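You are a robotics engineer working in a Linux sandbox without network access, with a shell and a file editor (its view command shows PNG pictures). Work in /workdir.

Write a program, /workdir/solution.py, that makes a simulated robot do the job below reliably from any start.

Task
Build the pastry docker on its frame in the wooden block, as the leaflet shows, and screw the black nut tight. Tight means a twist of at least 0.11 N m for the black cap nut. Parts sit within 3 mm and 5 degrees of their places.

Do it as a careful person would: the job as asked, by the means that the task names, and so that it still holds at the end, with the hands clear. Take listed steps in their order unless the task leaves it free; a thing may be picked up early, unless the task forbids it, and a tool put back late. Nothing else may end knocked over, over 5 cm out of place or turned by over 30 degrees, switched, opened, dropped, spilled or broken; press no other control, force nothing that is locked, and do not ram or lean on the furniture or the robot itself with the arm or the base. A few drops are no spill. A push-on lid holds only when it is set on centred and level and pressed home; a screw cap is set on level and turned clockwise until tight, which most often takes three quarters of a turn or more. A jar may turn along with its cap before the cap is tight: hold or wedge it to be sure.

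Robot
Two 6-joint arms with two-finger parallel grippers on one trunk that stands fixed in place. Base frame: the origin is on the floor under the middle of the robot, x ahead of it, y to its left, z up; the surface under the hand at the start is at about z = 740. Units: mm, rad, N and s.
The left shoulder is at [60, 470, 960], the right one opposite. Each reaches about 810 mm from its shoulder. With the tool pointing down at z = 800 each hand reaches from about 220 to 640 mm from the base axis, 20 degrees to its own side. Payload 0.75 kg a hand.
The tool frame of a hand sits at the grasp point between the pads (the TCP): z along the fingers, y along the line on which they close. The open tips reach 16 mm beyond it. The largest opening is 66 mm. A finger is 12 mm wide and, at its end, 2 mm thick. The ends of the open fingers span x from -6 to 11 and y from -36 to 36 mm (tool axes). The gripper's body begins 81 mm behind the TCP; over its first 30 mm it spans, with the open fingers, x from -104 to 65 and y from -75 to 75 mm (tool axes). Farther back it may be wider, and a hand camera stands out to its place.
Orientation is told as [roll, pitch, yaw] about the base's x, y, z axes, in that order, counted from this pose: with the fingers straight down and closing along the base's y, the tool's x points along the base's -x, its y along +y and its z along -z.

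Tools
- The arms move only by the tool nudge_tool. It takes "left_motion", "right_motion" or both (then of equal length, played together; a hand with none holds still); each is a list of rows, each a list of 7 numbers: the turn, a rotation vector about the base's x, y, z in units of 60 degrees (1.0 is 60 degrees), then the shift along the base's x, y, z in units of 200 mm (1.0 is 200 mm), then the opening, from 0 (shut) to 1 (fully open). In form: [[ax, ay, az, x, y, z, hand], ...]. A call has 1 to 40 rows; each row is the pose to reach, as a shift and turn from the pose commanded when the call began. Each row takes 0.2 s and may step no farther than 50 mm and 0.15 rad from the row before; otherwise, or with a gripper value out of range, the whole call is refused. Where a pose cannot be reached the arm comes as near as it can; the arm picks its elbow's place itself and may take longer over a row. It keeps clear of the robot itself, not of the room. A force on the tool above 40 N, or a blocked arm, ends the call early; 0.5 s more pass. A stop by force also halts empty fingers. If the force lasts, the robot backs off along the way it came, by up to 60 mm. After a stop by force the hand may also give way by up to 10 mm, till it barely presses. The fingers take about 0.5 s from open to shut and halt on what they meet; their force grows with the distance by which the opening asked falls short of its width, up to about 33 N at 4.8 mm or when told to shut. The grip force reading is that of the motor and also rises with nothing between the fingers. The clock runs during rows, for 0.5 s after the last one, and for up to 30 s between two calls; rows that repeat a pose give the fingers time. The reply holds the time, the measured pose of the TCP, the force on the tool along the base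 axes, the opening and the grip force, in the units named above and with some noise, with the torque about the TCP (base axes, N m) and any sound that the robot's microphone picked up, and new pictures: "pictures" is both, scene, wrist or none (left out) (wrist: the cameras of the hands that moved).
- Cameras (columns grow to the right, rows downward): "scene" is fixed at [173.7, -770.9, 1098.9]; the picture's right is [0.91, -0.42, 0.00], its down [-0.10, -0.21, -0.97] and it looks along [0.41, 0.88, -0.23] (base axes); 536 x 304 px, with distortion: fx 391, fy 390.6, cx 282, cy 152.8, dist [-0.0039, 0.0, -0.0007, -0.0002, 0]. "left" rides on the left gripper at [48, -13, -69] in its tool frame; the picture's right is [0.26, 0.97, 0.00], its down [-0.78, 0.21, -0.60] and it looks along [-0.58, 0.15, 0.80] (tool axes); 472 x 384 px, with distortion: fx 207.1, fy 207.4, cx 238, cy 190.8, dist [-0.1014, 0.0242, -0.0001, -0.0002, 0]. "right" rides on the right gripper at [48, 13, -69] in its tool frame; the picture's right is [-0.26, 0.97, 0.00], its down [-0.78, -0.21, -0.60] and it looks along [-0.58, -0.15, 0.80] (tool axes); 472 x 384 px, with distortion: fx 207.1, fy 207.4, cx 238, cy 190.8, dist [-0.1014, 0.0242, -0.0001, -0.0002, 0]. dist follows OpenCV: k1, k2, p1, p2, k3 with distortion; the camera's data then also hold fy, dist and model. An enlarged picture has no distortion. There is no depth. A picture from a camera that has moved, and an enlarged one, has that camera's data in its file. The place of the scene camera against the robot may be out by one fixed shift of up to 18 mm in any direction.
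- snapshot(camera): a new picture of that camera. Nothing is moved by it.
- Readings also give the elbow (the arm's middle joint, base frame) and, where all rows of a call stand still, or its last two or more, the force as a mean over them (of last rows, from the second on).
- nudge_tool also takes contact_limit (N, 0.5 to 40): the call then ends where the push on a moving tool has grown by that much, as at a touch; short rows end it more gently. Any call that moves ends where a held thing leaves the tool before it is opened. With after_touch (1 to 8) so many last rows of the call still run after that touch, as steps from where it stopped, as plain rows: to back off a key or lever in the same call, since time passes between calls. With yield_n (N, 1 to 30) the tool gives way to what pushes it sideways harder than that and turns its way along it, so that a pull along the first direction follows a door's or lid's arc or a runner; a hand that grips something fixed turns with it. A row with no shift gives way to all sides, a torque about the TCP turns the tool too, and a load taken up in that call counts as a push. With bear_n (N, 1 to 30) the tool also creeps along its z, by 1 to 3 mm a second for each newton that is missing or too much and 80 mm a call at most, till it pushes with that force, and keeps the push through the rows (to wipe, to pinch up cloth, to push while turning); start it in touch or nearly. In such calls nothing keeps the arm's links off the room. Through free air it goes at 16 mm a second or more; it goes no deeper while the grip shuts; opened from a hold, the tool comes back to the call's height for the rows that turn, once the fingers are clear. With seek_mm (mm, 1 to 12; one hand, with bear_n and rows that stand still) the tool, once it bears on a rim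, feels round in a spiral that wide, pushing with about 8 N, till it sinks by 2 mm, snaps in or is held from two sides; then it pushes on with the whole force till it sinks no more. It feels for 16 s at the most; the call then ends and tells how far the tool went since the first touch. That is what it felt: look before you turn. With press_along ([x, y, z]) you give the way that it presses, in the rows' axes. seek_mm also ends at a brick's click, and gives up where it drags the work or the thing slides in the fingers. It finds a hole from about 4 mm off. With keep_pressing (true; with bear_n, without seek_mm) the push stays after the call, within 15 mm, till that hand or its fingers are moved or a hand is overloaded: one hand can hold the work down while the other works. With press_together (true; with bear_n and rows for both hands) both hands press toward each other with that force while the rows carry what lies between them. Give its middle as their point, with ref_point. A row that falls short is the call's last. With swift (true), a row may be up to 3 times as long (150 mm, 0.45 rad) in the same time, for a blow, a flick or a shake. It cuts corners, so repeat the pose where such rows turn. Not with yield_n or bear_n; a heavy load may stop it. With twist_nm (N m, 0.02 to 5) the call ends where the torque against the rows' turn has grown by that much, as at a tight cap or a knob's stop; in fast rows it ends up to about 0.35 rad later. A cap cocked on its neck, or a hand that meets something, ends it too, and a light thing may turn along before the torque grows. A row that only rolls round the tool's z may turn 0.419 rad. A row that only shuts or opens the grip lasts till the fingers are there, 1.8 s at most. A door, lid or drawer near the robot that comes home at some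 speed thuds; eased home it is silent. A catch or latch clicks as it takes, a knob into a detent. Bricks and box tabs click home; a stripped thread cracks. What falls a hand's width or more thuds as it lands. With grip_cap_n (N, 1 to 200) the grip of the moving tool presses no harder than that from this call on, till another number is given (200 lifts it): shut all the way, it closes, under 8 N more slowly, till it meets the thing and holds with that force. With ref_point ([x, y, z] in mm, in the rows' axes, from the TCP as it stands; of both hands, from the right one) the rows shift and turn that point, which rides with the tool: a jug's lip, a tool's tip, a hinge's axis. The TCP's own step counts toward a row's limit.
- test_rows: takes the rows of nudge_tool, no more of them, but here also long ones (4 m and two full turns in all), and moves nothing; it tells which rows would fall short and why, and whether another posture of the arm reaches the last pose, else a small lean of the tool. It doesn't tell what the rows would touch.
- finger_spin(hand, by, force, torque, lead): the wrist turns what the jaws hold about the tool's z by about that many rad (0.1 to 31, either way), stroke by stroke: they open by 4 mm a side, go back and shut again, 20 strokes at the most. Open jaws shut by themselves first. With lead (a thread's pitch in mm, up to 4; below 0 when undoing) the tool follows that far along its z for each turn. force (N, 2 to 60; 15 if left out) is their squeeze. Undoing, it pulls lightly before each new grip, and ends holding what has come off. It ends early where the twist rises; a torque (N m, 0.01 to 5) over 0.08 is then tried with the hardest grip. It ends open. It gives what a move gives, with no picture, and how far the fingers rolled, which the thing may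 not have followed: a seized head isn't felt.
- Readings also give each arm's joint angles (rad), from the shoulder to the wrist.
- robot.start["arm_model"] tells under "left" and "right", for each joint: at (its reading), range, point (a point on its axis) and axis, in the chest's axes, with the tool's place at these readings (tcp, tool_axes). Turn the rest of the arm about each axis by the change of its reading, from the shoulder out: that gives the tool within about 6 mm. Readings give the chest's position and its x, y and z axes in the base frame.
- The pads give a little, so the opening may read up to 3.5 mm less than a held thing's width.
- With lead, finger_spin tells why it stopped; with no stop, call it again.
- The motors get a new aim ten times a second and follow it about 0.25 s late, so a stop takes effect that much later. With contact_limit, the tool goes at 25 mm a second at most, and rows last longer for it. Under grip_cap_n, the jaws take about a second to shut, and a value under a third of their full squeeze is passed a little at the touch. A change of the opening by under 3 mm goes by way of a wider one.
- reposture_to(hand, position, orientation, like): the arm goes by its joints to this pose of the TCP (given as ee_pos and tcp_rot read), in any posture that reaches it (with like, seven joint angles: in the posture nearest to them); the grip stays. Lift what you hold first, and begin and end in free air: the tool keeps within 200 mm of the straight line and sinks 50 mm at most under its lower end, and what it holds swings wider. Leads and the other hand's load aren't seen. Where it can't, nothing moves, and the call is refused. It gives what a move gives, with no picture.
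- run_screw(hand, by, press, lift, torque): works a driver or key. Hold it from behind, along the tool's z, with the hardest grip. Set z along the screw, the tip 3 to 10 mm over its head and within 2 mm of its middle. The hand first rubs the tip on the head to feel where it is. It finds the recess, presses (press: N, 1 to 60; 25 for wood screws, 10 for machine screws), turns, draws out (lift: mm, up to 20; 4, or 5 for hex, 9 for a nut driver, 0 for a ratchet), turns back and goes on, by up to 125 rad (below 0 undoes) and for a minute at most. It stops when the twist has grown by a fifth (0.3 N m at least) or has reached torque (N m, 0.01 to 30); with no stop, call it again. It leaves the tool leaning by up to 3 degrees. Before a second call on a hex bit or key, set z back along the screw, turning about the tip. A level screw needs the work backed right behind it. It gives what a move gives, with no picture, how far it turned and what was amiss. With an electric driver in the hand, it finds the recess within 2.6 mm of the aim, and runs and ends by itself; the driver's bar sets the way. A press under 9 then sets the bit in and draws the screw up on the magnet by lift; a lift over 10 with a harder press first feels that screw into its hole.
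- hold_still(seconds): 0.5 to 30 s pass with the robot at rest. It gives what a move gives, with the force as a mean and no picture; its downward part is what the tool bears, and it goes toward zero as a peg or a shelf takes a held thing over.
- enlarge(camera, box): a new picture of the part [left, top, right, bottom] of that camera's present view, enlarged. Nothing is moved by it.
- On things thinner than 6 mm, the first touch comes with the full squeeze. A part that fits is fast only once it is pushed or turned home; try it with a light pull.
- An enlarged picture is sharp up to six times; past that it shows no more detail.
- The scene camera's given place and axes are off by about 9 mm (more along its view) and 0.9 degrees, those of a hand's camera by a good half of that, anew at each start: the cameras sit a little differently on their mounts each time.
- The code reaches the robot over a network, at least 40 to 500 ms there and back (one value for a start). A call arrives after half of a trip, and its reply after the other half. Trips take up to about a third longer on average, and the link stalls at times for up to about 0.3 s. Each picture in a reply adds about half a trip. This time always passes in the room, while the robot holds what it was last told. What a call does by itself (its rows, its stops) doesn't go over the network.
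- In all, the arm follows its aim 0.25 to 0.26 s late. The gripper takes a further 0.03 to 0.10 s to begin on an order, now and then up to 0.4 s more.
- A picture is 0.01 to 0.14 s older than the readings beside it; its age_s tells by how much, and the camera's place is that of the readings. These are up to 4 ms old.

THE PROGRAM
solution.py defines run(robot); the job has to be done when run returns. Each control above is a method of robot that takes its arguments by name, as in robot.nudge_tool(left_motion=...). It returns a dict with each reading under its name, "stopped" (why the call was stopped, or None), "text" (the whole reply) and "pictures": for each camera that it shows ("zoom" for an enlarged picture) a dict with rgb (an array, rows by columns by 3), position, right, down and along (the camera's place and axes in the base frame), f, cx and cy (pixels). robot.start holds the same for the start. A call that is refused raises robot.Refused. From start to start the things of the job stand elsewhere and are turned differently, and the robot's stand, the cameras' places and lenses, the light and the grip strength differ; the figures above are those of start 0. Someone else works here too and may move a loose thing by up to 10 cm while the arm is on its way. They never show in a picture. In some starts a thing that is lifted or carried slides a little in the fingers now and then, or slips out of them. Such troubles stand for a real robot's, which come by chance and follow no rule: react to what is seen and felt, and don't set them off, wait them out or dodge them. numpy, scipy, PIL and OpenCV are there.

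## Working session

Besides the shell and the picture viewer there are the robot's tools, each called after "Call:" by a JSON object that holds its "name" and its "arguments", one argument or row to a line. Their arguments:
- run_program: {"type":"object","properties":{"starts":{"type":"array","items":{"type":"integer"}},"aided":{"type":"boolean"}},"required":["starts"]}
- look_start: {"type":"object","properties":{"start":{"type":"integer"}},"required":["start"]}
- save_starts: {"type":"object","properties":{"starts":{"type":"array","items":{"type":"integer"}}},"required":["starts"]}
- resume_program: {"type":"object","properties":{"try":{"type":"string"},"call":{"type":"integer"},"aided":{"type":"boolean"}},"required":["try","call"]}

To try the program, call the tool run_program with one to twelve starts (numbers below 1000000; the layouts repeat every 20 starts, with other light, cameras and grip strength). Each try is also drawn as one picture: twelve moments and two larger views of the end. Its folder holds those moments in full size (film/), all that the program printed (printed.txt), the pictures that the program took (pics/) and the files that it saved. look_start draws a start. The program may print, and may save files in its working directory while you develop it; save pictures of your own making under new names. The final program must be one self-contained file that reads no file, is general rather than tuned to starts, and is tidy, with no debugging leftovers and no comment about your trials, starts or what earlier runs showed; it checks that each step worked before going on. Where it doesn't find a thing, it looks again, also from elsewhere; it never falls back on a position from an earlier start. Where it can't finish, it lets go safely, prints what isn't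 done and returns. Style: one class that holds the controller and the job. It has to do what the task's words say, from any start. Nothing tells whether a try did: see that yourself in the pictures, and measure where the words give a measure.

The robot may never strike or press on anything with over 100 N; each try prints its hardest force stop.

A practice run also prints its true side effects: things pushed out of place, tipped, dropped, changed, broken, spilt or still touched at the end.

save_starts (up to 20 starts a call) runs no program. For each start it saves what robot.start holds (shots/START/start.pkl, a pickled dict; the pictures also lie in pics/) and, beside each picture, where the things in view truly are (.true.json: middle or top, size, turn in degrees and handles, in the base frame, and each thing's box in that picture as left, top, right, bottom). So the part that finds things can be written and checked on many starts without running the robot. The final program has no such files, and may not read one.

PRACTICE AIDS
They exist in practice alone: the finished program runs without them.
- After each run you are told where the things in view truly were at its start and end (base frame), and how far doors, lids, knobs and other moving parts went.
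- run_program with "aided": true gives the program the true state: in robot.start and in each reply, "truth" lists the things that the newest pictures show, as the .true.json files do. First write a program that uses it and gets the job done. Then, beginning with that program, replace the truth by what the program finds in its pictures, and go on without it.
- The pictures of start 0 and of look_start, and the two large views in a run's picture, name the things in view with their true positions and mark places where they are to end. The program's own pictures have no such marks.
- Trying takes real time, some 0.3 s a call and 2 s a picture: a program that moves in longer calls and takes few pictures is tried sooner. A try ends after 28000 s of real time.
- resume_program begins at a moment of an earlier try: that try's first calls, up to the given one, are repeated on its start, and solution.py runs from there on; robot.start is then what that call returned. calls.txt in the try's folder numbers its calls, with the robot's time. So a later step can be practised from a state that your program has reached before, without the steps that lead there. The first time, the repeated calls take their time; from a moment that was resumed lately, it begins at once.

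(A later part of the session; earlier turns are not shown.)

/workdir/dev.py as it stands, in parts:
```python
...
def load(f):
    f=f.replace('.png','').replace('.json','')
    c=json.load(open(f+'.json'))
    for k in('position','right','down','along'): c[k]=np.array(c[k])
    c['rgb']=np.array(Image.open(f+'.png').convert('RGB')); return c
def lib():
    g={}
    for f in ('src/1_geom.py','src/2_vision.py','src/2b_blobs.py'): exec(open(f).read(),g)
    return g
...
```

```bash
cd /workdir && cat src/2_vision.py src/2b_blobs.py
```

```text
# ---------------------------------------------------------------------------------------- pictures

def project(view, points):
    """Pixels at which points appear. A view holds a picture, its lens data and its camera's pose."""
    local = carry(inverse(view.frame), points)
    flat = local[..., :2] / np.maximum(local[..., 2:], 1e-3)
    square = np.minimum((flat ** 2).sum(-1, keepdims=True), 3.0)
    return view.centre + view.f * flat * (1 + view.k1 * square + view.k2 * square ** 2)


def rays(view, pixels):
    bent = (np.asarray(pixels, float) - view.centre) / view.f
    flat = bent
    for _ in range(8):
        square = (flat ** 2).sum(-1, keepdims=True)
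        flat = bent / (1 + view.k1 * square + view.k2 * square ** 2)
    return unit(np.concatenate([flat, np.ones_like(flat[..., :1])], -1) @ view.frame[:3, :3].T)


def on_level(view, pixels, height):
    """Where the rays through these pixels meet the level plane at that height."""
    eye, way = view.frame[:3, 3], rays(view, pixels)
    return eye + way * (height - eye[2]) / np.minimum(way[..., 2:], -0.05)


def arc(radius, height, angles):
    """Points of a level circle and their tangents."""
    cos, sin = np.cos(angles), np.sin(angles)
    return np.c_[radius * cos, radius * sin, 0 * cos + height], np.c_[-sin, cos, 0 * cos]


def flanks(low, high, eye, count):
    """The two outline edges of an upright cone between two (radius, height) pairs."""
    slope = (high[0] - low[0]) / (high[1] - low[1])
    spread = np.arccos(np.clip((low[0] + slope * (eye[2] - low[1])) / np.hypot(eye[0], eye[1]), -1, 1))
    angles = np.arctan2(eye[1], eye[0]) + np.array([spread, -spread])
    foot, head = arc(*low, angles)[0], arc(*high, angles)[0]
    points = foot[:, None] + (head - foot)[:, None] * np.linspace(0, 1, count)[:, None]
    return points.reshape(-1, 3), np.repeat((head - foot) * [[1], [-1]], count, axis=0)


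def spikes(eye):
    """Outline of the outer half of a wheel's spikes, without what the hub hides."""
    points, tangents = [], []
    for angle in np.arange(12) * SPIKE_PITCH:
        out = np.array([np.cos(angle), np.sin(angle), 0.0])
        spike = pose([0, 0, 5], np.c_[np.cross(UP, out), UP, out])
        local = carry(inverse(spike), eye)
        facing = np.arctan2(local[1], local[0]) + np.pi * (local[2] > 25.5)
        sides, end = flanks((2.38, 20.5), (1.45, 24.7), local, 4), arc(1.28, 25.5, facing + np.array([-0.4, 0, 0.4]))
        points.append(carry(spike, np.r_[sides[0], end[0]]))
        tangents.append(np.r_[sides[1], end[1] * (1 if local[2] > 25.5 else -1)] @ spike[:3, :3].T)
    points, tangents = np.concatenate(points), np.concatenate(tangents)
    at_top = points + (eye - points) * (10 - points[:, 2:]) / (eye[2] - points[:, 2:])
    free = np.hypot(at_top[:, 0], at_top[:, 1]) > 16.2
    return points[free], tangents[free]


def finger_edges():
    """Outline of the open fingers, from the middle between their ends."""
    points, tangents = [], []
    for side in (1, -1):
        for start, way in (((5.05, S['w']/2+S['t'], 0), (S['a1']*20, S['a2']*20, -20)), ((5.05, S['w']/2, 0), (-10.1, 0, 0)),
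                           ((-5.05, S['w']/2, 0), (-S['a3']*25, S['a4']*25, -25))):
            points.append((np.array(start) + np.outer(np.linspace(0.1, 0.9, 12), way)) * [1, side, 1])
            tangents.append(np.tile(np.multiply(way, [side, 1, side]) * (1 if way[0] < 0 else -1), (12, 1)))
    return np.concatenate(points), np.concatenate(tangents)


S = dict(w=66., t=1.68, a1=.208, a2=.43, a3=.31, a4=.085, hub=15.6, hubz=10., mouth=4.26, sr=9.5, sb=.4, sh=10., nr=12.4, nz=12.4, nf=13., nfz=0.3, ni=6.85, niz=16.6, tr=1.97, cr=2.95, tl=11.1, col=9.)


def outline(kind, eye):
    """A thing's edges as seen from the eye: points, tangents, and which are outer edges."""
    near = np.arctan2(eye[1], eye[0])
    far, half, full = near + np.pi, np.linspace(-1, 1, 30), np.arange(30) * np.pi / 15
    if kind == "wheel":
        outer, inner = [spikes(eye)], [arc(S['hub'], 10, far + 1.3 * half), arc(S['mouth'], 10, full)]
    elif kind == "spacer":
        outer = [arc(S['sr']-S['sb'], S['sh'], far + 0.8 * half), arc(S['sr'], S['sb'], near + 1.35 * half),
                 flanks((S['sr'], 1), (S['sr'], 9), eye, 8)]
        inner = [arc(S['mouth'], S['sh'], full)]
    elif kind == "nut":
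        outer = [arc(S['nr'], S['nz'], far + 1.3 * half), arc(S['nf'], S['nfz'], near + 1.2 * half),
                 flanks((S['nf'], 1), (S['nf'], 10), eye, 5)]
        inner = [arc(S['nr'], S['nz'], near + 1.3 * half), arc(S['ni'], S['niz'], near + 1.2 * half[::2])]
    elif kind == "fingers":
        outer, inner = [finger_edges()], []
    elif kind == "collar":
        outer, inner = [arc(S['col'], 0, far + np.sign(half) * 0.5 + 2.6 * half)], []
    else:
        outer = []
        inner = [flanks((S['cr'], -S['tl']+.5), (S['cr'], -2), eye, 16), arc(S['tr'], 0, full),
                 arc(S['cr'], -S['tl'], near + 1.2 * half[::2])]
    points, tangents = (np.concatenate(column) for column in zip(*(outer + inner)))
    return points, tangents, np.arange(len(points)) < sum(len(edge[0]) for edge in outer)


def traced(view, kind, frame):
    """A posed thing's edge points, their pixels, their outward normals in space and in the picture."""
    eye = view.frame[:3, 3]
    points, tangents, outer = outline(kind, carry(inverse(frame), eye))
    points = carry(frame, points)
    normals = np.cross(points - eye, tangents @ frame[:3, :3].T)
    across = normals @ view.frame[:3, :2]
    size = np.maximum(np.linalg.norm(across, axis=1, keepdims=True), 1e-9)
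    return points, project(view, points), normals / size, across / size, outer


def search_outline(view, kind, guesses, slack):
    """Slides each guessed pose across the picture by up to slack; gives the one that meets most edges."""
    eye = view.frame[:3, 3]
    per_mm = view.f / carry(inverse(view.frame), guesses[0][:3, 3])[2]
    cell = max(1.0, per_mm * (0.2 if kind == "tip" else 0.4))
    small = cv2.resize(cv2.GaussianBlur(view.rgb, (0, 0), cell), None, fx=1 / cell, fy=1 / cell)
    reach = int(slack * per_mm / cell) + 1
    pad = 2 * reach + 1
    slopes = np.stack([cv2.Sobel(small, -1, 1, 0), cv2.Sobel(small, -1, 0, 1)]) / 8
    slopes = np.pad(slopes, ((0, 0), (pad, pad), (pad, pad), (0, 0)))
    tinted, cap = slopes @ np.float32(TINT[kind]), 0.03 * view.rgb.mean()
    plain = slopes[..., 0 if kind != "wheel" else 1]
    best = (-1.0, guesses[0])
    for guess in guesses:
        _, pixels, _, across, outer = traced(view, kind, guess)
        total = np.zeros((pad, pad), np.float32)
        corners = np.round((pixels + 0.5) / cell - 0.5).astype(int) + pad - reach
        for (u, v), (nu, nv), is_outer in zip(corners, np.float32(across), outer):
            window = (tinted if is_outer else plain)[:, max(v, 0):v + pad, max(u, 0):u + pad]
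            if window.shape[1:] == total.shape:
                slope = window[0] * nu + window[1] * nv
                total += np.clip(-slope if is_outer else np.abs(slope), 0, cap)
        v, u = np.unravel_index(total.argmax(), total.shape)
        if total[v, u] / len(pixels) > best[0]:
            middle = guess[:3, 3]
            way = rays(view, project(view, middle) + (np.array([u, v]) - reach) * cell)
            axes = swing(unit(middle - eye), way) @ guess[:3, :3]
            best = (total[v, u] / len(pixels), pose(eye + way * np.linalg.norm(middle - eye), axes))
    return best[1]


def edge_offsets(image, tint, pixels, across, outer, reach):
    """How far along its normal the picture's edge lies from each pixel, and how clear it is (0 to 1)."""
    steps = np.arange(-reach - 1, reach + 1.01, 0.5)
    beside = across[:, ::-1] * [1, -1]
    spots = (pixels[:, None, None] + across[:, None, None] * steps[:, None, None]
             + beside[:, None, None] * np.array([[-1.5], [0.0], [1.5]]))
    colours = np.stack([map_coordinates(image[..., c], [spots[..., 1], spots[..., 0]], order=1,
                                        mode="nearest").mean(2) for c in range(3)], -1)
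    change, steps = colours[:, 2:] - colours[:, :-2], steps[1:-1]
    strength = np.where(outer[:, None], -change @ np.array(tint), np.linalg.norm(change, axis=2) / 1.5)
    peak = np.clip((strength * np.exp(-0.7 * (steps / reach) ** 2)).argmax(1), 1, len(steps) - 2)
    before, top, after = (strength[np.arange(len(peak)), peak + k] for k in (-1, 0, 1))
    inside = ((pixels > 2) & (pixels < np.array(image.shape[1::-1]) - 3)).all(1)
    valid = inside & (top >= before) & (top >= after) & (top > 0)
    offsets = steps[peak] + valid * 0.25 * (before - after) / np.minimum(before - 2 * top + after, -1e-6)
    return offsets, valid * top ** 2 / (top ** 2 + (0.015 * image.mean()) ** 2)


def fit_outline(view, kind, frame, prior, spread):
    """Refines a pose on the picture's edges, held to the prior within spread (mm, rad).

    Gives the pose and the share of the outline that lies on a clear edge."""
    image = cv2.GaussianBlur(view.rgb, (0, 0), 0.9)
    hold = np.repeat(1 / np.array(spread, float) ** 2, 3)
    for reach in (9, 7, 5, 4, 3, 3, 2.5):
        points, pixels, normals, across, outer = traced(view, kind, frame)
        offsets, clear = edge_offsets(image, TINT[kind], pixels, across, outer, reach)
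        scale = view.f / carry(inverse(view.frame), points)[:, 2:]
        slopes = scale * np.c_[normals, np.cross(points - frame[:3, 3], normals)]
        to_prior, step = gap(frame, prior), np.zeros(6)
        to_prior[3:] = turn_of(swing(frame[:3, 2], prior[:3, 2]))
        for _ in range(5):
            weighted = slopes.T * clear / (1 + ((offsets - slopes @ step) / (0.3 * reach)) ** 2)
            step = np.linalg.solve(weighted @ slopes + np.diag(hold), weighted @ offsets + hold * to_prior)
        frame = pose(frame[:3, 3] + step[:3], turn(step[3:]) @ frame[:3, :3])
    misses = offsets - slopes @ step
    fit_outline.cost = np.mean(clear * np.log1p((misses / .75) ** 2))
    return frame, float(np.mean(clear * (np.abs(misses) < 1.3)))


def locate(view, kind, guess, slack, spread, spin_known=False):
    """Finds a thing near a guessed pose in an enlarged picture. Gives its pose and the fit's score."""
    eye = view.frame[:3, 3]
    depths = (0.0,) if slack < 4 else (-0.06, 0.0, 0.06)
    spins = np.arange(6) * SPIKE_PITCH / 6 if kind == "wheel" and not spin_known else (0.0,)
    guesses = [shifted(guess, (guess[:3, 3] - eye) * depth) @ pose(0, turn(UP * spin))
               for depth in depths for spin in spins]
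    return fit_outline(view, kind, search_outline(view, kind, guesses, slack), guess, spread)


def blobs(view, kind, height):
    """Outlines, on the level plane at that height, of the patches of a kind's colour that lie on wood or board."""
    red, green, blue = np.moveaxis(cv2.GaussianBlur(view.rgb, (0, 0), 0.6), -1, 0)
    warm = (blue < 0.78 * red) & (green > 0.6 * red) & (red > 40)
    usual = np.median(red[warm]) if warm.any() else 150.0
    if kind == "wheel":
        mask = (blue > 0.8 * red) & (blue > 0.45 * usual)
    elif kind == "nut":
        mask = (red < 0.42 * usual) & (blue > 0.45 * red) | (red < 0.25 * usual) & (green > 0.6 * red)
    else:
        mask = (green < 0.56 * red) & (red > 0.25 * usual)
    found = []
    for contour in cv2.findContours(np.uint8(mask), cv2.RETR_EXTERNAL, cv2.CHAIN_APPROX_NONE)[0]:
        if cv2.contourArea(contour) < 20:
            continue
        patch = cv2.drawContours(np.zeros(mask.shape, np.uint8), [contour], 0, 1, -1)
        around = cv2.dilate(patch, np.ones((11, 11))) > cv2.dilate(patch, np.ones((5, 5)))
        if warm[around].mean() > 0.55:
            found.append(np.float32(on_level(view, contour[:, 0], height)[:, :2]))
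    return found


def spot_parts(view, kind):
    """Rough places of the patches in a wide picture that have the colour and size of a part."""
    places = []
    for edge in blobs(view, kind, TABLE_Z + 5 + HEIGHT[kind] / 2):
        middle, sides, _ = cv2.minAreaRect(edge)
        if 0.65 * WIDTH[kind] < min(sides) and max(sides) < 1.15 * WIDTH[kind] + 1.3 * HEIGHT[kind]:
            places.append(np.array([*middle, TABLE_Z + 5]))
    return places


def spot_handle(view):
    """Middle and direction of the frame's red handle, or None."""
    for edge in blobs(view, "handle", TABLE_Z + HANDLE_HEIGHT):
        middle, sides, angle = cv2.minAreaRect(edge)
        if 75 < max(sides) < 125 and 14 < min(sides) < 45:
            angle = (angle + 90 * (sides[1] > sides[0])) * DEG
            return np.array([*middle, TABLE_Z + HANDLE_HEIGHT]), np.array([np.cos(angle), np.sin(angle), 0.0])
    return None
```

```bash
cd /workdir && cat src/3_ctrl.py src/9_dev.py x1.py dev.py mont.py
```

```text
# ------------------------------------------------------------------------------------------- robot

class Docker:
    """The controller and the job. Hand poses are those of the point between the fingers' ends."""

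    def __init__(self, robot):
        self.robot = robot
        self.reading = robot.start
        self.arms = [self.new_arm(name) for name in ("left", "right")]

    # ---- arms

    def new_arm(self, name):
        start = self.robot.start
        model, lens = start["arm_model"][name], start["pictures"][name]
        chest = pose(start["chest position"], np.array(start["chest axes"]).T)
        tool = pose(model["tcp"], Rotation.from_matrix(np.array(model["tool_axes"]).T).as_matrix())
        arm = SimpleNamespace(
            name=name, lens=lens, home=chest @ tool @ pose(FINGERTIPS), home_joints=np.array(model["at"])[JOINTS],
            points=carry(chest, model["point"])[JOINTS], axes=unit(np.array(model["axis"])[JOINTS] @ chest[:3, :3].T),
            offsets=np.zeros(6), camera_twist=np.zeros(3), sightings=[],
            aim=None, push=np.zeros(6), extra_lag=np.zeros((2, 6)), opening=FULL_OPENING)
        arm.shoulder, arm.joints = arm.points[1], arm.home_joints
        arm.nominal_mount = inverse(self.read_pose(arm)) @ self.camera_pose(lens)
        arm.mount = arm.nominal_mount
        return arm

    def read_pose(self, arm):
        axes = Rotation.from_euler("xyz", self.reading[arm.name + "_tcp_rot"]).as_matrix() @ TOOL_DOWN
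        return pose(self.reading[arm.name + "_ee_pos"], axes) @ pose(FINGERTIPS)

    def take(self, reading):
        self.reading = reading
        for arm in self.arms:
            arm.joints = solve_joints(arm, self.read_pose(arm), np.array(reading[arm.name + "_joint angles"])[JOINTS])

    def hand(self, arm, joints=None):
        """Where the hand truly is, as far as the calibration tells."""
        return chain(arm, (arm.joints if joints is None else joints) + arm.offsets)[0]

    def heading_to(self, arm, point):
        return np.arctan2(point[1] - arm.shoulder[1], point[0] - arm.shoulder[0])

    def lag(self, arm, joints, push):
        """How far each joint's aim has to lead it: by its sag, and by its friction the way it is pushed."""
        reach = np.linalg.norm((chain(arm, joints)[0][:3, 3] - arm.shoulder)[:2])
        sag = np.array([0, -4.2e-5 * reach, -0.007, 0, -0.002, 0])
        return sag + push * FRICTION + (arm.extra_lag[0] * (1 - push) + arm.extra_lag[1] * (1 + push)) / 2

    def regain_aim(self, arm):
        """Gives the arm a known aim at its present place; all rows are counted from the aim."""
        arm.push = np.zeros(6)
        arm.aim = chain(arm, arm.joints + self.lag(arm, arm.joints, arm.push))[0] @ pose(-FINGERTIPS)
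        angles = Rotation.from_matrix(arm.aim[:3, :3] @ TOOL_DOWN).as_euler("xyz")
        self.take(self.robot.reposture_to(hand=arm.name, position=arm.aim[:3, 3].tolist(), orientation=angles.tolist(),
                                          like=list(self.reading[arm.name + "_joint angles"])))

    def send(self, arm, aims, **options):
        """Plays tool aims as rows. Gives the reason for an early stop, or None."""
        for first in range(0, len(aims), 40):
            batch, rows = aims[first:first + 40], []
            for aim in batch:
                change = gap(arm.aim, aim)
                rows.append([*(change[3:] / (60 * DEG)), *(change[:3] / 200), arm.opening / FULL_OPENING])
            self.take(self.robot.nudge_tool(**{arm.name + "_motion": np.array(rows).tolist()}, **options))
            arm.aim = batch[-1]
            if self.reading["stopped"]:
                stopped = self.reading["stopped"]
                self.regain_aim(arm)
                return stopped
        return None

    def glide(self, arm, *goals, pace=26.0, free=True, **options):
        """Moves the hand along straight lines through the goals, at about pace mm a row.

        Each joint's aim leads it by its lag. In free air, what is then missed improves the lags."""
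        start, path = self.hand(arm), []
        for goal in goals:
            change = gap(start, goal)
            count = int(max(np.linalg.norm(change[:3]), 250 * np.linalg.norm(change[3:])) / pace) + 1
            path += [between(start, goal, k / count) for k in range(1, count + 1)]
            start = goal
        last = path[-2] if len(path) > 1 else self.hand(arm)
        path[-1:] = [between(last, start, share) for share in (0.65, 0.92, 1.0)]
        joints, aims = arm.joints, [arm.aim]
        for step in path:
            wanted = solve_joints(arm, step, joints + arm.offsets) - arm.offsets
            arm.push, joints = np.clip(arm.push + (wanted - joints) / 0.0005, -1, 1), wanted
            aim = chain(arm, joints + self.lag(arm, joints, arm.push))[0] @ pose(-FINGERTIPS)
            count = int(np.abs(gap(aims[-1], aim)).reshape(2, 3).sum(1).dot([0, 0]) + max(
                np.linalg.norm(gap(aims[-1], aim)[:3]) / 48, np.linalg.norm(gap(aims[-1], aim)[3:]) / 0.14)) + 1
            aims += [between(aims[-1], aim, k / count) for k in range(1, count + 1)]
        stopped = self.send(arm, aims[1:], **options)
        if free and not stopped:
            shares = np.array([1 - arm.push, 1 + arm.push]) / 2
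            arm.extra_lag = np.clip(arm.extra_lag + 0.6 * shares * (joints - arm.joints), -0.015, 0.015)
        return stopped

    def settle(self, arm, goal, within, tries=5):
        """Glides to a pose and corrects until the hand is within (across, in height) mm of it."""
        for _ in range(tries):
            self.glide(arm, goal)
            miss = gap(self.hand(arm), goal)
            self.note("settle", miss[:3], miss[3:] / DEG)
            if np.hypot(miss[0], miss[1]) < within[0] and abs(miss[2]) < within[1]:
                return True
        return False

    def set_opening(self, arm, opening, **options):
        arm.opening = float(np.clip(opening, 0, FULL_OPENING))
        self.send(arm, [arm.aim] * 3, **options)
        return self.reading[arm.name + "_grip_width"]

    # ---- cameras

    @staticmethod
    def camera_pose(picture):
        axes = np.c_[picture["right"], picture["down"], picture["along"]]
        return pose(picture["position"], Rotation.from_matrix(axes).as_matrix())

    def camera(self, arm, joints=None):
        return self.hand(arm, joints) @ pose(0, turn(arm.camera_twist)) @ arm.mount

    def as_view(self, arm, picture, joints):
        bend = picture.get("dist", (0.0, 0.0))
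        return SimpleNamespace(rgb=np.float32(picture["rgb"]), frame=self.camera(arm, joints), joints=joints,
                               f=picture["f"], centre=np.array([picture["cx"], picture["cy"]]), k1=bend[0], k2=bend[1])

    def look(self, arm, point=None, radius=None):
        """A picture of the hand's camera: all of it, or enlarged to show radius mm around a point."""
        if point is None:
            picture = self.robot.snapshot(camera=arm.name)["pictures"][arm.name]
        else:
            whole = self.as_view(arm, arm.lens, arm.joints)
            size = np.array(whole.rgb.shape[1::-1])
            pixels = project(whole, point + radius * np.r_[whole.frame[:3, :2].T, -whole.frame[:3, :2].T])
            half = size * np.clip((np.ptp(pixels, axis=0) / size).max(), 1 / 6, 0.9) / 2
            middle = np.clip(project(whole, point), half, size - half)
            box = np.r_[middle - half, middle + half].round().astype(int).tolist()
            picture = self.robot.enlarge(camera=arm.name, box=box)["pictures"]["zoom"]
        read = self.camera_pose(picture) @ inverse(arm.nominal_mount)
        return self.as_view(arm, picture, solve_joints(arm, read, arm.joints))

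    def find_camera(self, arm):
        """Measures how the camera sits on its mount, by the open fingers that it sees."""
        hand = self.hand(arm)
        view = self.look(arm, hand[:3, 3], 45)
        fingers, score = locate(view, "fingers", hand, 14, (20, 0.002))
        self.seen(view, "fingers", fingers, score)
        if score > 0.7:
            arm.mount = shifted(arm.mount, -carry(inverse(hand), fingers[:3, 3]))
        return score > 0.7

    def viewpoint(self, arm, point, distance, heading=None, lean=LEAN):
        """A hand pose from which the camera sees a point at that distance, clear of the fingers."""
        axes = leaning(self.heading_to(arm, point) if heading is None else heading, lean)
        return pose(point - axes @ (arm.mount[:3, 3] + distance * unit(np.array([-0.25, -arm.mount[1, 3] / distance, 1]))), axes)

    def note(self, *words):
        pass

    def seen(self, view, kind, frame, score):
        pass


import pickle, time
from PIL import Image
np.set_printoptions(precision=2, suppress=True, linewidth=220)
class Spy:
    def __init__(s, robot):
        s.robot=robot; s.start=robot.start; s.Refused=robot.Refused; s.n=0; s.t=0; s.truth=robot.start.get('truth'); s.log=[]
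    def __getattr__(s, name):
        def f(**k):
            r=getattr(s.robot,name)(**k); s.n+=1; s.t=r.get('time',s.t)
            if r.get('truth'): s.truth=r['truth']
            s.log.append((s.n,name,k,{a:b for a,b in r.items() if a not in('pictures','text')}))
            if r.get('stopped'): print('  [%d] STOPPED'%s.n,name,r['stopped'])
            extra=[l for l in r['text'].split('\n') if not l.startswith(('time','left_','right_','chest','left joints','right joints')) and 'it has an f' not in l and l.strip()] if name not in('snapshot',) else []
            if extra: print('  [%d] %s:'%(s.n,name),' | '.join(extra)[:400])
            return r
        return f
class Dev(Docker):
    def __init__(s, robot):
        s.fits=[]
        super().__init__(Spy(robot))
    def note(s,*w): print('[%d %.0fs]'%(s.robot.n,s.robot.t),*[round(x,2) if isinstance(x,float) else x for x in w])
    def seen(s,view,kind,frame,score):
        s.note('seen',kind,frame[:3,3],'axis',np.degrees(frame[:2,2]),'score',float(score))
        s.fits.append(dict(n=s.robot.n,kind=kind,frame=frame,score=score,cam=view.frame,joints=view.joints,f=view.f,centre=view.centre))
        im=np.clip(view.rgb,0,255).astype('uint8').copy(); Image.fromarray(im).save('raw_%03d.png'%s.robot.n)
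        _,px,_,_,outer=traced(view,kind,frame)
        for u,o in zip(px,outer): cv2.circle(im,tuple(np.round(np.clip(u,-99,999)).astype(int)),0 if kind=='tip' else 1,(0,255,0) if o else (0,120,255),-1)
        cv2.putText(im,'%d %s %.2f'%(s.robot.n,kind,score),(4,376),0,.6,(255,255,255),1)
        Image.fromarray(im).save('fit_%03d_%s.jpg'%(s.robot.n,kind),quality=88)
    def dump(s):
        pickle.dump(dict(fits=s.fits,log=s.robot.log,arms=[{k:v for k,v in vars(a).items() if k!='lens'} for a in s.arms]),open('log.pkl','wb'))
def run(robot):
    d=Dev(robot); arm=d.arms[0]
    try:
        d.regain_aim(arm)
        d.glide(arm,pose([380,250,900],leaning(-.5,0)))
        d.note(d.find_camera(arm),arm.mount[:3,3])
        T={}
        for t in robot.start['truth']: T.setdefault(t['name'].split()[-1],[]).append(np.array(t['centre']))
        v=d.look(arm)
        def visit(kind,P,plan):
            d.glide(arm,d.viewpoint(arm,P,230)); v=d.look(arm)
            P=min(spot_parts(v,kind),key=lambda p:np.linalg.norm(p-P))+[0,0,4]; F=pose(P)
            for dist,hd,ln in plan:
                g=d.viewpoint(arm,F[:3,3],dist,d.heading_to(arm,P)+hd*DEG,ln*DEG)
                d.glide(arm,g); d.note('miss',gap(d.hand(arm),g)[:3],arm.extra_lag.ravel()*1000)
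                v=d.look(arm,F[:3,3]+[0,0,5],WIDTH[kind]/2+16)
                G,sc=locate(v,kind,pose(F[:3,3]),18,(20,.1)); d.seen(v,kind,G,sc)
                if sc>.45: F=G
            d.glide(arm,shifted(d.hand(arm),[0,0,60]))
        W=sorted([p for p in T['wheel'] if p[1]>0],key=lambda p:p[0])
        visit('wheel',W[0],[(180,0,18),(130,0,18),(130,20,18),(130,40,18),(130,20,18),(130,0,18),(130,-20,18),(130,-40,18),(130,-20,18),(130,0,18),(130,0,5),(130,0,28),(220,0,18)])
        visit('wheel',W[1],[(170,0,18),(130,0,18),(130,35,18),(130,0,18),(130,-35,18),(130,0,30)])
        visit('nut',T['nut'][0],[(170,0,18),(125,0,18),(125,30,18),(125,0,30)])
        visit('spacer',max(T['spacer'],key=lambda p:p[1]),[(160,0,18),(120,0,18),(120,0,30)])
        P=np.array([536,64.5,865.]); d.glide(arm,shifted(d.hand(arm),[0,0,80]))
        F=pose(P)
        for i,(dist,hd,ln) in enumerate([(150,0,22),(125,0,20),(125,-20,20),(125,-35,22),(125,-20,20),(125,0,20),(125,30,22)]):
            g=d.viewpoint(arm,F[:3,3],dist,d.heading_to(arm,P)+hd*DEG,ln*DEG); d.settle(arm,g,(1,1.5),3)
            v=d.look(arm,F[:3,3],45 if i==0 else 14); G,sc=locate(v,'tip',pose(F[:3,3]),40 if i==0 else 10,(20,.1)); d.seen(v,'tip',G,sc)
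            if sc>.45: F=G
            C=F[:3,3]-82*F[:3,2]; v=d.look(arm,C,28); G,sc=locate(v,'collar',pose(C),15,(20,.1)); d.seen(v,'collar',G,sc)
    finally: d.dump()
import json,glob,pickle,numpy as np,cv2
from PIL import Image
from mont import mont
np.set_printoptions(precision=2,suppress=True,linewidth=200)
def load(f):
    f=f.replace('.png','').replace('.json','')
    c=json.load(open(f+'.json'))
    for k in('position','right','down','along'): c[k]=np.array(c[k])
    c['rgb']=np.array(Image.open(f+'.png').convert('RGB')); return c
def lib():
    g={}
    for f in ('src/1_geom.py','src/2_vision.py','src/2b_blobs.py'): exec(open(f).read(),g)
    return g
from types import SimpleNamespace
def toview(c):
    from scipy.spatial.transform import Rotation
    F=np.eye(4); F[:3,:3]=Rotation.from_matrix(np.c_[c['right'],c['down'],c['along']]).as_matrix(); F[:3,3]=c['position']
    d=c.get('dist',[0,0])
    return SimpleNamespace(rgb=c['rgb'].astype(np.float32),frame=F,f=c['f'],centre=np.array([c['cx'],c['cy']]),k1=d[0],k2=d[1])
def draw(L,v,items,s=1.5,crop=None):
    im=cv2.resize(np.clip(v.rgb,0,255).astype('uint8'),None,fx=s,fy=s); U=[]
    for kind,F in items:
        _,px,_,ac,outer=L['traced'](v,kind,F); U.append(px)
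        for u,o in zip(px,outer): cv2.circle(im,tuple(np.round((u+.5)*s-.5).astype(int)),1,(0,255,0) if o else (0,120,255),-1)
    im=Image.fromarray(im)
    if crop:
        c=(np.concatenate(U).min(0)+np.concatenate(U).max(0))/2*s; im=im.crop((int(c[0]-crop/2),int(c[1]-crop/2),int(c[0]+crop/2),int(c[1]+crop/2)))
    return im
import sys
from PIL import Image, ImageDraw
def mont(files,out,cols=2,scale=1.0,label=True):
    ims=[Image.open(f).convert('RGB') if isinstance(f,str) else f for f in files]
    ims=[im.resize((int(im.width*scale),int(im.height*scale)),Image.LANCZOS) for im in ims]
    w=max(i.width for i in ims);h=max(i.height for i in ims)
    rows=(len(ims)+cols-1)//cols
    M=Image.new('RGB',(w*cols,h*rows))
    d=ImageDraw.Draw(M)
    for k,im in enumerate(ims):
        M.paste(im,((k%cols)*w,(k//cols)*h))
        if label and isinstance(files[k],str): d.text(((k%cols)*w+2,(k//cols)*h+2),'/'.join(files[k].split('/')[-3:]).replace('/pics',''),fill=(0,255,0))
    M.save(out)
if __name__=='__main__':
    mont(sys.argv[4:],sys.argv[1],int(sys.argv[2]),float(sys.argv[3]))
```

```bash
cd /workdir && ls runs/ runs/007_start10 | head -120; cat runs/007_start10/printed.txt | cut -c1-200 | grep -v settle | head -90
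```

```text
runs/:
002_start0
003_start0
004_start0
005_start0
005_start5
006_start2
007_start10
007_start5

runs/007_start10:
calls.txt
film
film.png
fit_003_fingers.jpg
fit_008_wheel.jpg
fit_010_wheel.jpg
fit_012_wheel.jpg
fit_014_wheel.jpg
fit_016_wheel.jpg
fit_018_wheel.jpg
fit_020_wheel.jpg
fit_022_wheel.jpg
fit_024_wheel.jpg
fit_026_wheel.jpg
fit_028_wheel.jpg
fit_030_wheel.jpg
fit_032_wheel.jpg
fit_037_wheel.jpg
fit_039_wheel.jpg
fit_041_wheel.jpg
fit_043_wheel.jpg
fit_045_wheel.jpg
fit_047_wheel.jpg
fit_052_nut.jpg
fit_054_nut.jpg
fit_056_nut.jpg
fit_058_nut.jpg
fit_063_spacer.jpg
fit_065_spacer.jpg
fit_067_spacer.jpg
fit_072_tip.jpg
fit_073_collar.jpg
fit_076_tip.jpg
fit_077_collar.jpg
fit_079_tip.jpg
fit_080_collar.jpg
fit_082_tip.jpg
fit_083_collar.jpg
fit_087_tip.jpg
fit_088_collar.jpg
fit_092_tip.jpg
fit_093_collar.jpg
fit_096_tip.jpg
fit_097_collar.jpg
log.pkl
pics
printed.txt
raw_003.png
raw_008.png
raw_010.png
raw_012.png
raw_014.png
raw_016.png
raw_018.png
raw_020.png
raw_022.png
raw_024.png
raw_026.png
raw_028.png
raw_030.png
raw_032.png
raw_037.png
raw_039.png
raw_041.png
raw_043.png
raw_045.png
raw_047.png
raw_052.png
raw_054.png
raw_056.png
raw_058.png
raw_063.png
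raw_065.png
raw_067.png
raw_072.png
raw_073.png
raw_076.png
raw_077.png
raw_079.png
raw_080.png
raw_082.png
raw_083.png
raw_087.png
raw_088.png
raw_092.png
raw_093.png
raw_096.png
raw_097.png
solution.py
[3 4s] seen fingers [381.93 253.17 896.8 ] axis [-0.03  0.02] score 0.87
[3 4s] True [ 43.69 -17.81 -88.53]
[7 9s] miss [ 2.02 -0.88  1.77] [ 0.32  0.   -3.85  4.05  1.85 -1.4  -1.41 -0.51 -1.89 -3.08  0.   -1.53]
[8 9s] seen wheel [505.81 209.26 749.32] axis [0.35 0.24] score 0.7
[9 12s] miss [ 0.83 -1.16 -0.36] [ 0.66  0.   -3.13  4.05 -3.86  0.9  -1.41  0.18 -1.89 -1.78  0.   -1.53]
[10 12s] seen wheel [505.95 209.75 749.51] axis [0.48 0.15] score 0.74
[11 15s] miss [ 0.94 -0.93  1.02] [ 0.66  0.   -5.98  6.24 -3.86  0.9  -1.58  0.42 -1.89 -1.78  1.21 -0.68]
[12 15s] seen wheel [505.8  208.56 749.5 ] axis [0.47 0.32] score 0.78
[13 18s] miss [ 0.9  -0.26  0.52] [ 0.66  0.   -6.87  4.71 -3.86  0.9  -1.58  0.48 -1.89 -1.78  0.43 -1.79]
[14 18s] seen wheel [505.8  208.18 749.3 ] axis [0.35 0.36] score 0.83
[15 22s] miss [-1.43  2.93 -2.1 ] [-0.07  1.24 -6.87  4.71  0.75  3.72 -1.58  0.48 -0.44 -5.47  0.43 -1.79]
[16 22s] seen wheel [505.79 208.89 749.65] axis [0.46 0.31] score 0.79
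[17 25s] miss [-1.32 -0.61 -0.95] [ 1.11  2.01 -6.87  4.71  1.74  1.43 -1.58  0.48 -0.14 -4.58  0.67 -1.79]
[18 25s] seen wheel [505.84 209.34 749.52] axis [0.43 0.19] score 0.8
[19 28s] miss [-0.25  0.94 -0.05] [ -1.74   2.01  -1.74   4.71   1.74 -10.2   -1.58  -1.56  -0.14   4.91  -4.28  -1.79]
[20 28s] seen wheel [506.4  210.19 749.49] axis [ 0.44 -0.02] score 0.77
[21 31s] miss [ 0.55 -0.54  0.1 ] [-1.47  2.01 -8.68  4.71  1.74 -7.11 -1.58  1.54 -0.14  2.3   3.36 -1.79]
[22 31s] seen wheel [506.73 210.67 749.35] axis [ 0.32 -0.24] score 0.72
[23 34s] miss [-0.7   0.64  0.26] [-1.47  0.59 -8.68  1.16  2.21 -7.11 -1.05  1.54  1.47  2.3   3.36  5.66]
[24 34s] seen wheel [506.18 209.98 749.4 ] axis [0.48 0.02] score 0.71
[25 37s] miss [-0.71 -0.75 -1.19] [-1.47  2.83 -8.68 -3.48  4.9  -7.11  1.21  1.54 -0.58  2.3   3.36 10.1 ]
[26 37s] seen wheel [506.04 209.52 749.68] axis [0.43 0.15] score 0.74
[27 40s] miss [-0.03 -0.41  0.84] [-1.47  2.83 -6.97 -0.34  4.9  -7.11  0.57 -0.29 -0.58  2.3   1.5   5.55]
[28 40s] seen wheel [505.95 209.11 749.33] axis [0.47 0.08] score 0.74
[29 44s] miss [-0.5   0.96 -1.08] [-1.82  2.83 -6.97 -0.34  0.37 -5.1   0.2  -0.29  2.93  2.48  1.5   5.55]
[30 44s] seen wheel [505.65 209.57 749.63] axis [0.42 0.15] score 0.78
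[31 47s] miss [-0.13  0.13 -1.28] [-1.91  4.93 -7.86 -0.16  0.37 -5.1   0.2  -0.29  2.93  2.6   2.62 -2.57]
[32 47s] seen wheel [505.9  209.15 748.8 ] axis [0.34 0.19] score 0.74
[36 54s] miss [-1.3   1.43 -1.86] [ 1.11  5.32 -8.88  1.13 -0.13 -5.1   0.51  2.97  2.93 -1.28  1.49 -0.63]
[37 54s] seen wheel [622.89 277.77 749.42] axis [0.44 0.27] score 0.82
[38 57s] miss [0.15 0.29 0.43] [  0.78   5.32 -12.53   1.05   4.72  -1.23   0.51   4.07   2.93  -1.28   1.49  -0.63]
[39 57s] seen wheel [622.92 277.88 749.59] axis [0.4  0.25] score 0.77
[40 60s] miss [-0.58  0.22 -0.4 ] [ 0.78  5.32 -9.65  0.43  4.72 -1.23  0.61  3.06  2.93 -1.28 -0.22  0.81]
[41 60s] seen wheel [623.28 276.77 749.31] axis [0.27 0.42] score 0.82
[42 64s] miss [ 2.31 -1.11  4.45] [ 2.04  1.8  -9.67  0.43  2.08  1.94  0.61  2.96  1.9  -4.84 -0.22  0.81]
[43 64s] seen wheel [622.9  277.87 749.52] axis [0.43 0.27] score 0.81
[44 67s] miss [-0.2   0.67 -0.56] [ 1.05  1.8  -5.03  0.43  2.08  0.53  0.61  1.43  1.9  -2.76 -4.67  0.81]
[45 67s] seen wheel [623.24 278.84 749.36] axis [ 0.35 -0.04] score 0.78
[46 71s] miss [0.87 0.75 0.05] [ 1.05  2.02 -5.03 -1.7  -0.68  0.53 -0.07  1.43  2.26 -2.76 -4.67  4.35]
[47 71s] seen wheel [622.79 277.92 749.29] axis [0.3  0.26] score 0.79
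[51 79s] miss [-0.47  0.53  0.75] [ 1.05  3.95 -2.42  0.43 -1.24 -3.51 -0.94 -0.73  0.6  -1.18 -3.83 -0.47]
[52 79s] seen nut [518.71 296.24 750.36] axis [-1.88 -0.07] score 0.62
[53 81s] miss [0.04 0.77 0.4 ] [ 1.03  3.95  0.07  0.43 -4.06  2.4  -0.94 -2.31  0.6  -5.06 -3.83 -0.47]
[54 81s] seen nut [518.83 296.23 750.31] axis [-2.04  0.17] score 0.68
[55 84s] miss [ 0.82 -0.65 -0.05] [ 1.03  3.95 -2.47  1.32 -4.06  2.4  -0.78 -0.9   0.6  -5.06 -3.16 -2.84]
[56 84s] seen nut [519.58 295.54 749.56] axis [-2.36 -0.25] score 0.67
[57 87s] miss [-1.43  1.02 -0.63] [-0.08  3.4  -2.47  1.32  1.25 -4.83 -0.78 -0.9   0.89  2.12 -3.16 -2.84]
[58 87s] seen nut [518.64 296.54 750.08] axis [-2.44  0.42] score 0.54
[62 94s] miss [ 1.46 -0.32 -0.98] [  0.06   3.83 -13.1    1.32   1.25   1.84  -1.51   4.36   0.89  -0.39   2.77  -2.84]
[63 94s] seen spacer [618.14 191.05 748.89] axis [ 1.34 -0.37] score 0.66
[64 97s] miss [ 1.06  0.59 -1.04] [ -0.81   3.83 -12.92   1.32   1.25   2.9   -1.51   5.59   0.89  -0.72  -0.53  -2.84]
[65 97s] seen spacer [608.64 195.36 752.34] axis [2.11 2.46] score 0.04
[66 99s] miss [ 0.39 -1.54  1.73] [  0.85   2.96 -12.92   1.32   1.37   4.73  -1.51   5.59  -0.53  -3.59  -0.53  -2.84]
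[67 99s] seen spacer [617.55 196.29 732.82] axis [ 2.07 -0.58] score 0.03
[72 108s] seen tip [535.74  65.06 865.16] axis [ 0.55 -0.16] score 0.83
[73 108s] seen collar [535.41  65.   783.69] axis [ 0.68 -0.61] score 0.83
[76 112s] seen tip [536.27  64.91 864.66] axis [ 0.08 -0.19] score 0.79
[77 112s] seen collar [535.54  65.09 783.93] axis [ 0.96 -0.44] score 0.86
[79 115s] seen tip [536.52  65.65 865.15] axis [ 0.21 -0.06] score 0.8
[80 115s] seen collar [536.34  65.63 783.16] axis [ 0.79 -0.05] score 0.83
[82 118s] seen tip [536.95  66.06 865.24] axis [-0.12  0.05] score 0.63
[83 118s] seen collar [536.69  65.65 782.61] axis [ 0.38 -0.38] score 0.94
[87 124s] seen tip [536.58  65.48 865.03] axis [ 0.16 -0.01] score 0.84
[88 124s] seen collar [536.32  65.48 783.13] axis [ 0.79 -0.01] score 0.86
[92 130s] seen tip [536.43  64.81 864.76] axis [ 0.35 -0.14] score 0.74
[93 130s] seen collar [535.64  64.99 783.94] axis [ 1.23 -0.39] score 0.94
[96 136s] seen tip [535.94  64.32 864.9 ] axis [0.22 0.19] score 0.8
[97 136s] seen collar [535.39  64.03 783.89] axis [ 0.84 -0.75] score 0.91
```

```bash
cd /workdir && cat runs/007_start5/printed.txt | cut -c1-200 | grep -v -e settle -e miss | head -70
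```

```text
[3 4s] seen fingers [384.49 254.09 893.88] axis [-0.15  0.12] score 0.79
[3 4s] True [ 46.49 -19.39 -90.19]
[8 8s] seen wheel [508.87 201.89 741.42] axis [-2.03 -6.86] score 0.64
[10 11s] seen wheel [507.79 197.03 742.93] axis [-1.9  -6.81] score 0.71
[12 14s] seen wheel [511.45 197.06 746.4 ] axis [-1.92 -7.04] score 0.75
[14 18s] seen wheel [513.66 198.05 748.83] axis [-1.95 -7.09] score 0.75
[16 20s] seen wheel [511.22 198.75 746.08] axis [-1.91 -7.1 ] score 0.7
[18 24s] seen wheel [508.55 198.06 743.46] axis [-1.87 -6.8 ] score 0.66
[20 26s] seen wheel [506.65 197.18 741.59] axis [-2.   -6.55] score 0.65
[22 29s] seen wheel [506.01 197.95 740.67] axis [-2.12 -6.25] score 0.69
[24 32s] seen wheel [506.39 196.3  741.43] axis [-1.99 -6.5 ] score 0.7
[26 35s] seen wheel [508.79 196.16 744.02] axis [-1.95 -6.83] score 0.75
[28 38s] seen wheel [513.26 202.88 745.8 ] axis [-2.16 -7.16] score 0.68
[30 41s] seen wheel [503.87 191.67 740.82] axis [-1.88 -6.52] score 0.66
[32 44s] seen wheel [512.15 203.59 743.11] axis [-2.21 -7.23] score 0.58
[37 51s] seen wheel [613.51 284.65 742.12] axis [-0.44 -7.61] score 0.64
[39 54s] seen wheel [614.4  280.67 743.83] axis [-0.69 -7.63] score 0.71
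[41 57s] seen wheel [618.06 281.94 748.61] axis [-0.56 -7.87] score 0.77
[43 60s] seen wheel [614.57 281.44 743.64] axis [-0.72 -7.68] score 0.72
[45 64s] seen wheel [612.38 281.39 740.85] axis [-0.92 -7.31] score 0.68
[47 67s] seen wheel [611.29 270.92 741.79] axis [-0.68 -7.33] score 0.7
[52 75s] seen nut [507.21 286.73 743.21] axis [-2.88 -6.6 ] score 0.66
[54 77s] seen nut [508.6  282.04 744.71] axis [-3.32 -6.21] score 0.6
[56 80s] seen nut [513.29 284.22 748.02] axis [-2.72 -7.47] score 0.57
[58 83s] seen nut [504.8  275.23 743.24] axis [-1.59 -3.69] score 0.39
[63 89s] seen spacer [623.13 200.02 741.08] axis [-0.74 -8.82] score 0.68
[65 92s] seen spacer [622.9  194.76 742.2 ] axis [-0.66 -8.9 ] score 0.72
[67 94s] seen spacer [619.08 186.92 741.14] axis [-1.09 -8.1 ] score 0.7
[73 104s] seen tip [517.73  59.42 838.6 ] axis [ -0.32 -12.1 ] score 0.48
[74 104s] seen collar [532.3   78.86 764.4 ] axis [-0.22 -0.23] score 0.06
[78 109s] seen tip [518.69  48.33 824.51] axis [ 4.28 -4.61] score 0.16
[79 109s] seen collar [541.53  87.07 755.24] axis [ 0.49 -0.62] score 0.09
[81 112s] seen tip [521.85  57.59 819.64] axis [ 0.86 -0.31] score 0.2
[82 112s] seen collar [531.35  81.9  779.84] axis [-0.96 -0.5 ] score 0.07
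[85 117s] seen tip [522.95  63.15 825.85] axis [ 2.67 -8.34] score 0.14
[86 117s] seen collar [536.8   76.1  766.91] axis [ 0.11 -0.93] score 0.11
[90 122s] seen tip [524.25  55.32 813.78] axis [ 2.96 -1.2 ] score 0.22
[91 122s] seen collar [534.76  79.05 769.45] axis [-1.16  0.13] score 0.11
[93 126s] seen tip [513.21  51.5  834.14] axis [-0.73 -4.18] score 0.21
[94 126s] seen collar [538.9   87.56 760.46] axis [ 0.5  -0.21] score 0.09
[96 129s] seen tip [524.04  67.27 827.24] axis [ 0.73 -6.84] score 0.37
[97 129s] seen collar [522.08  89.74 778.54] axis [-0.74  0.38] score 0.04
```

```bash
cd /workdir && cat > an2.py <<'EOF'
import pickle,sys,json,glob,numpy as np
from dev import *
from scipy.optimize import least_squares
L=lib(); globals().update({k:L[k] for k in 'pose turn turn_of inverse chain gap carry unit swing'.split()})
def loadrun(d,S):
    D=pickle.load(open(d+'/log.pkl','rb')); arm=SimpleNamespace(**D['arms'][0])
    T=D['log'][0][3].get('truth')
    tr=[]
    for f in glob.glob('shots/%d/pics/*.true.json'%S): 
        j=json.load(open(f)); tr+= j if isinstance(j,list) else j.get('things',j)
    return D,arm,tr
if __name__=='__main__':
    D,arm,tr=loadrun('runs/007_start5',5)
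    print(tr[:3]); print(D['fits'][1]); print(D['log'][3][3].keys())
EOF
python an2.py | cut -c1-600
```

```text
[{'name': 'spiked wheel', 'centre': [511.0, 197.0, 754.0], 'size': [51.0, 51.0, 10.0], 'yaw': -89.0, 'tilt': 0, 'foot_top_z': [749.0, 759.0], 'box': [208, 161, 229, 171]}, {'name': 'red spacer', 'centre': [625.0, -182.0, 754.0], 'size': [19.0, 19.0, 10.0], 'yaw': -85.0, 'tilt': 0, 'foot_top_z': [749.0, 759.0], 'box': [362, 215, 372, 224]}, {'name': 'spiked wheel', 'centre': [511.0, -202.0, 754.0], 'size': [51.0, 51.0, 10.0], 'yaw': -73.0, 'tilt': 0, 'foot_top_z': [749.0, 759.0], 'box': [315, 237, 345, 255]}]
{'n': 8, 'kind': 'wheel', 'frame': array([[  0.91,  -0.4 ,  -0.04, 508.87],
       [  0.4 ,   0.91,  -0.12, 201.89],
       [  0.08,   0.1 ,   0.99, 741.42],
       [  0.  ,   0.  ,   0.  ,   1.  ]]), 'score': 0.6362805160222441, 'cam': array([[  0.27,   0.58,   0.77, 418.29],
       [  0.96,  -0.1 ,  -0.27, 239.85],
       [ -0.08,   0.81,  -0.58, 902.21],
       [  0.  ,   0.  ,   0.  ,   1.  ]]), 'joints': array([ 0.53,  0.45,  1.71,  0.  ,  0.67, -0.  ]), 'f': 754.3, 'centre': array([208.8, 483.9])}
dict_keys(['stopped', 'taken', 'truth'])
```

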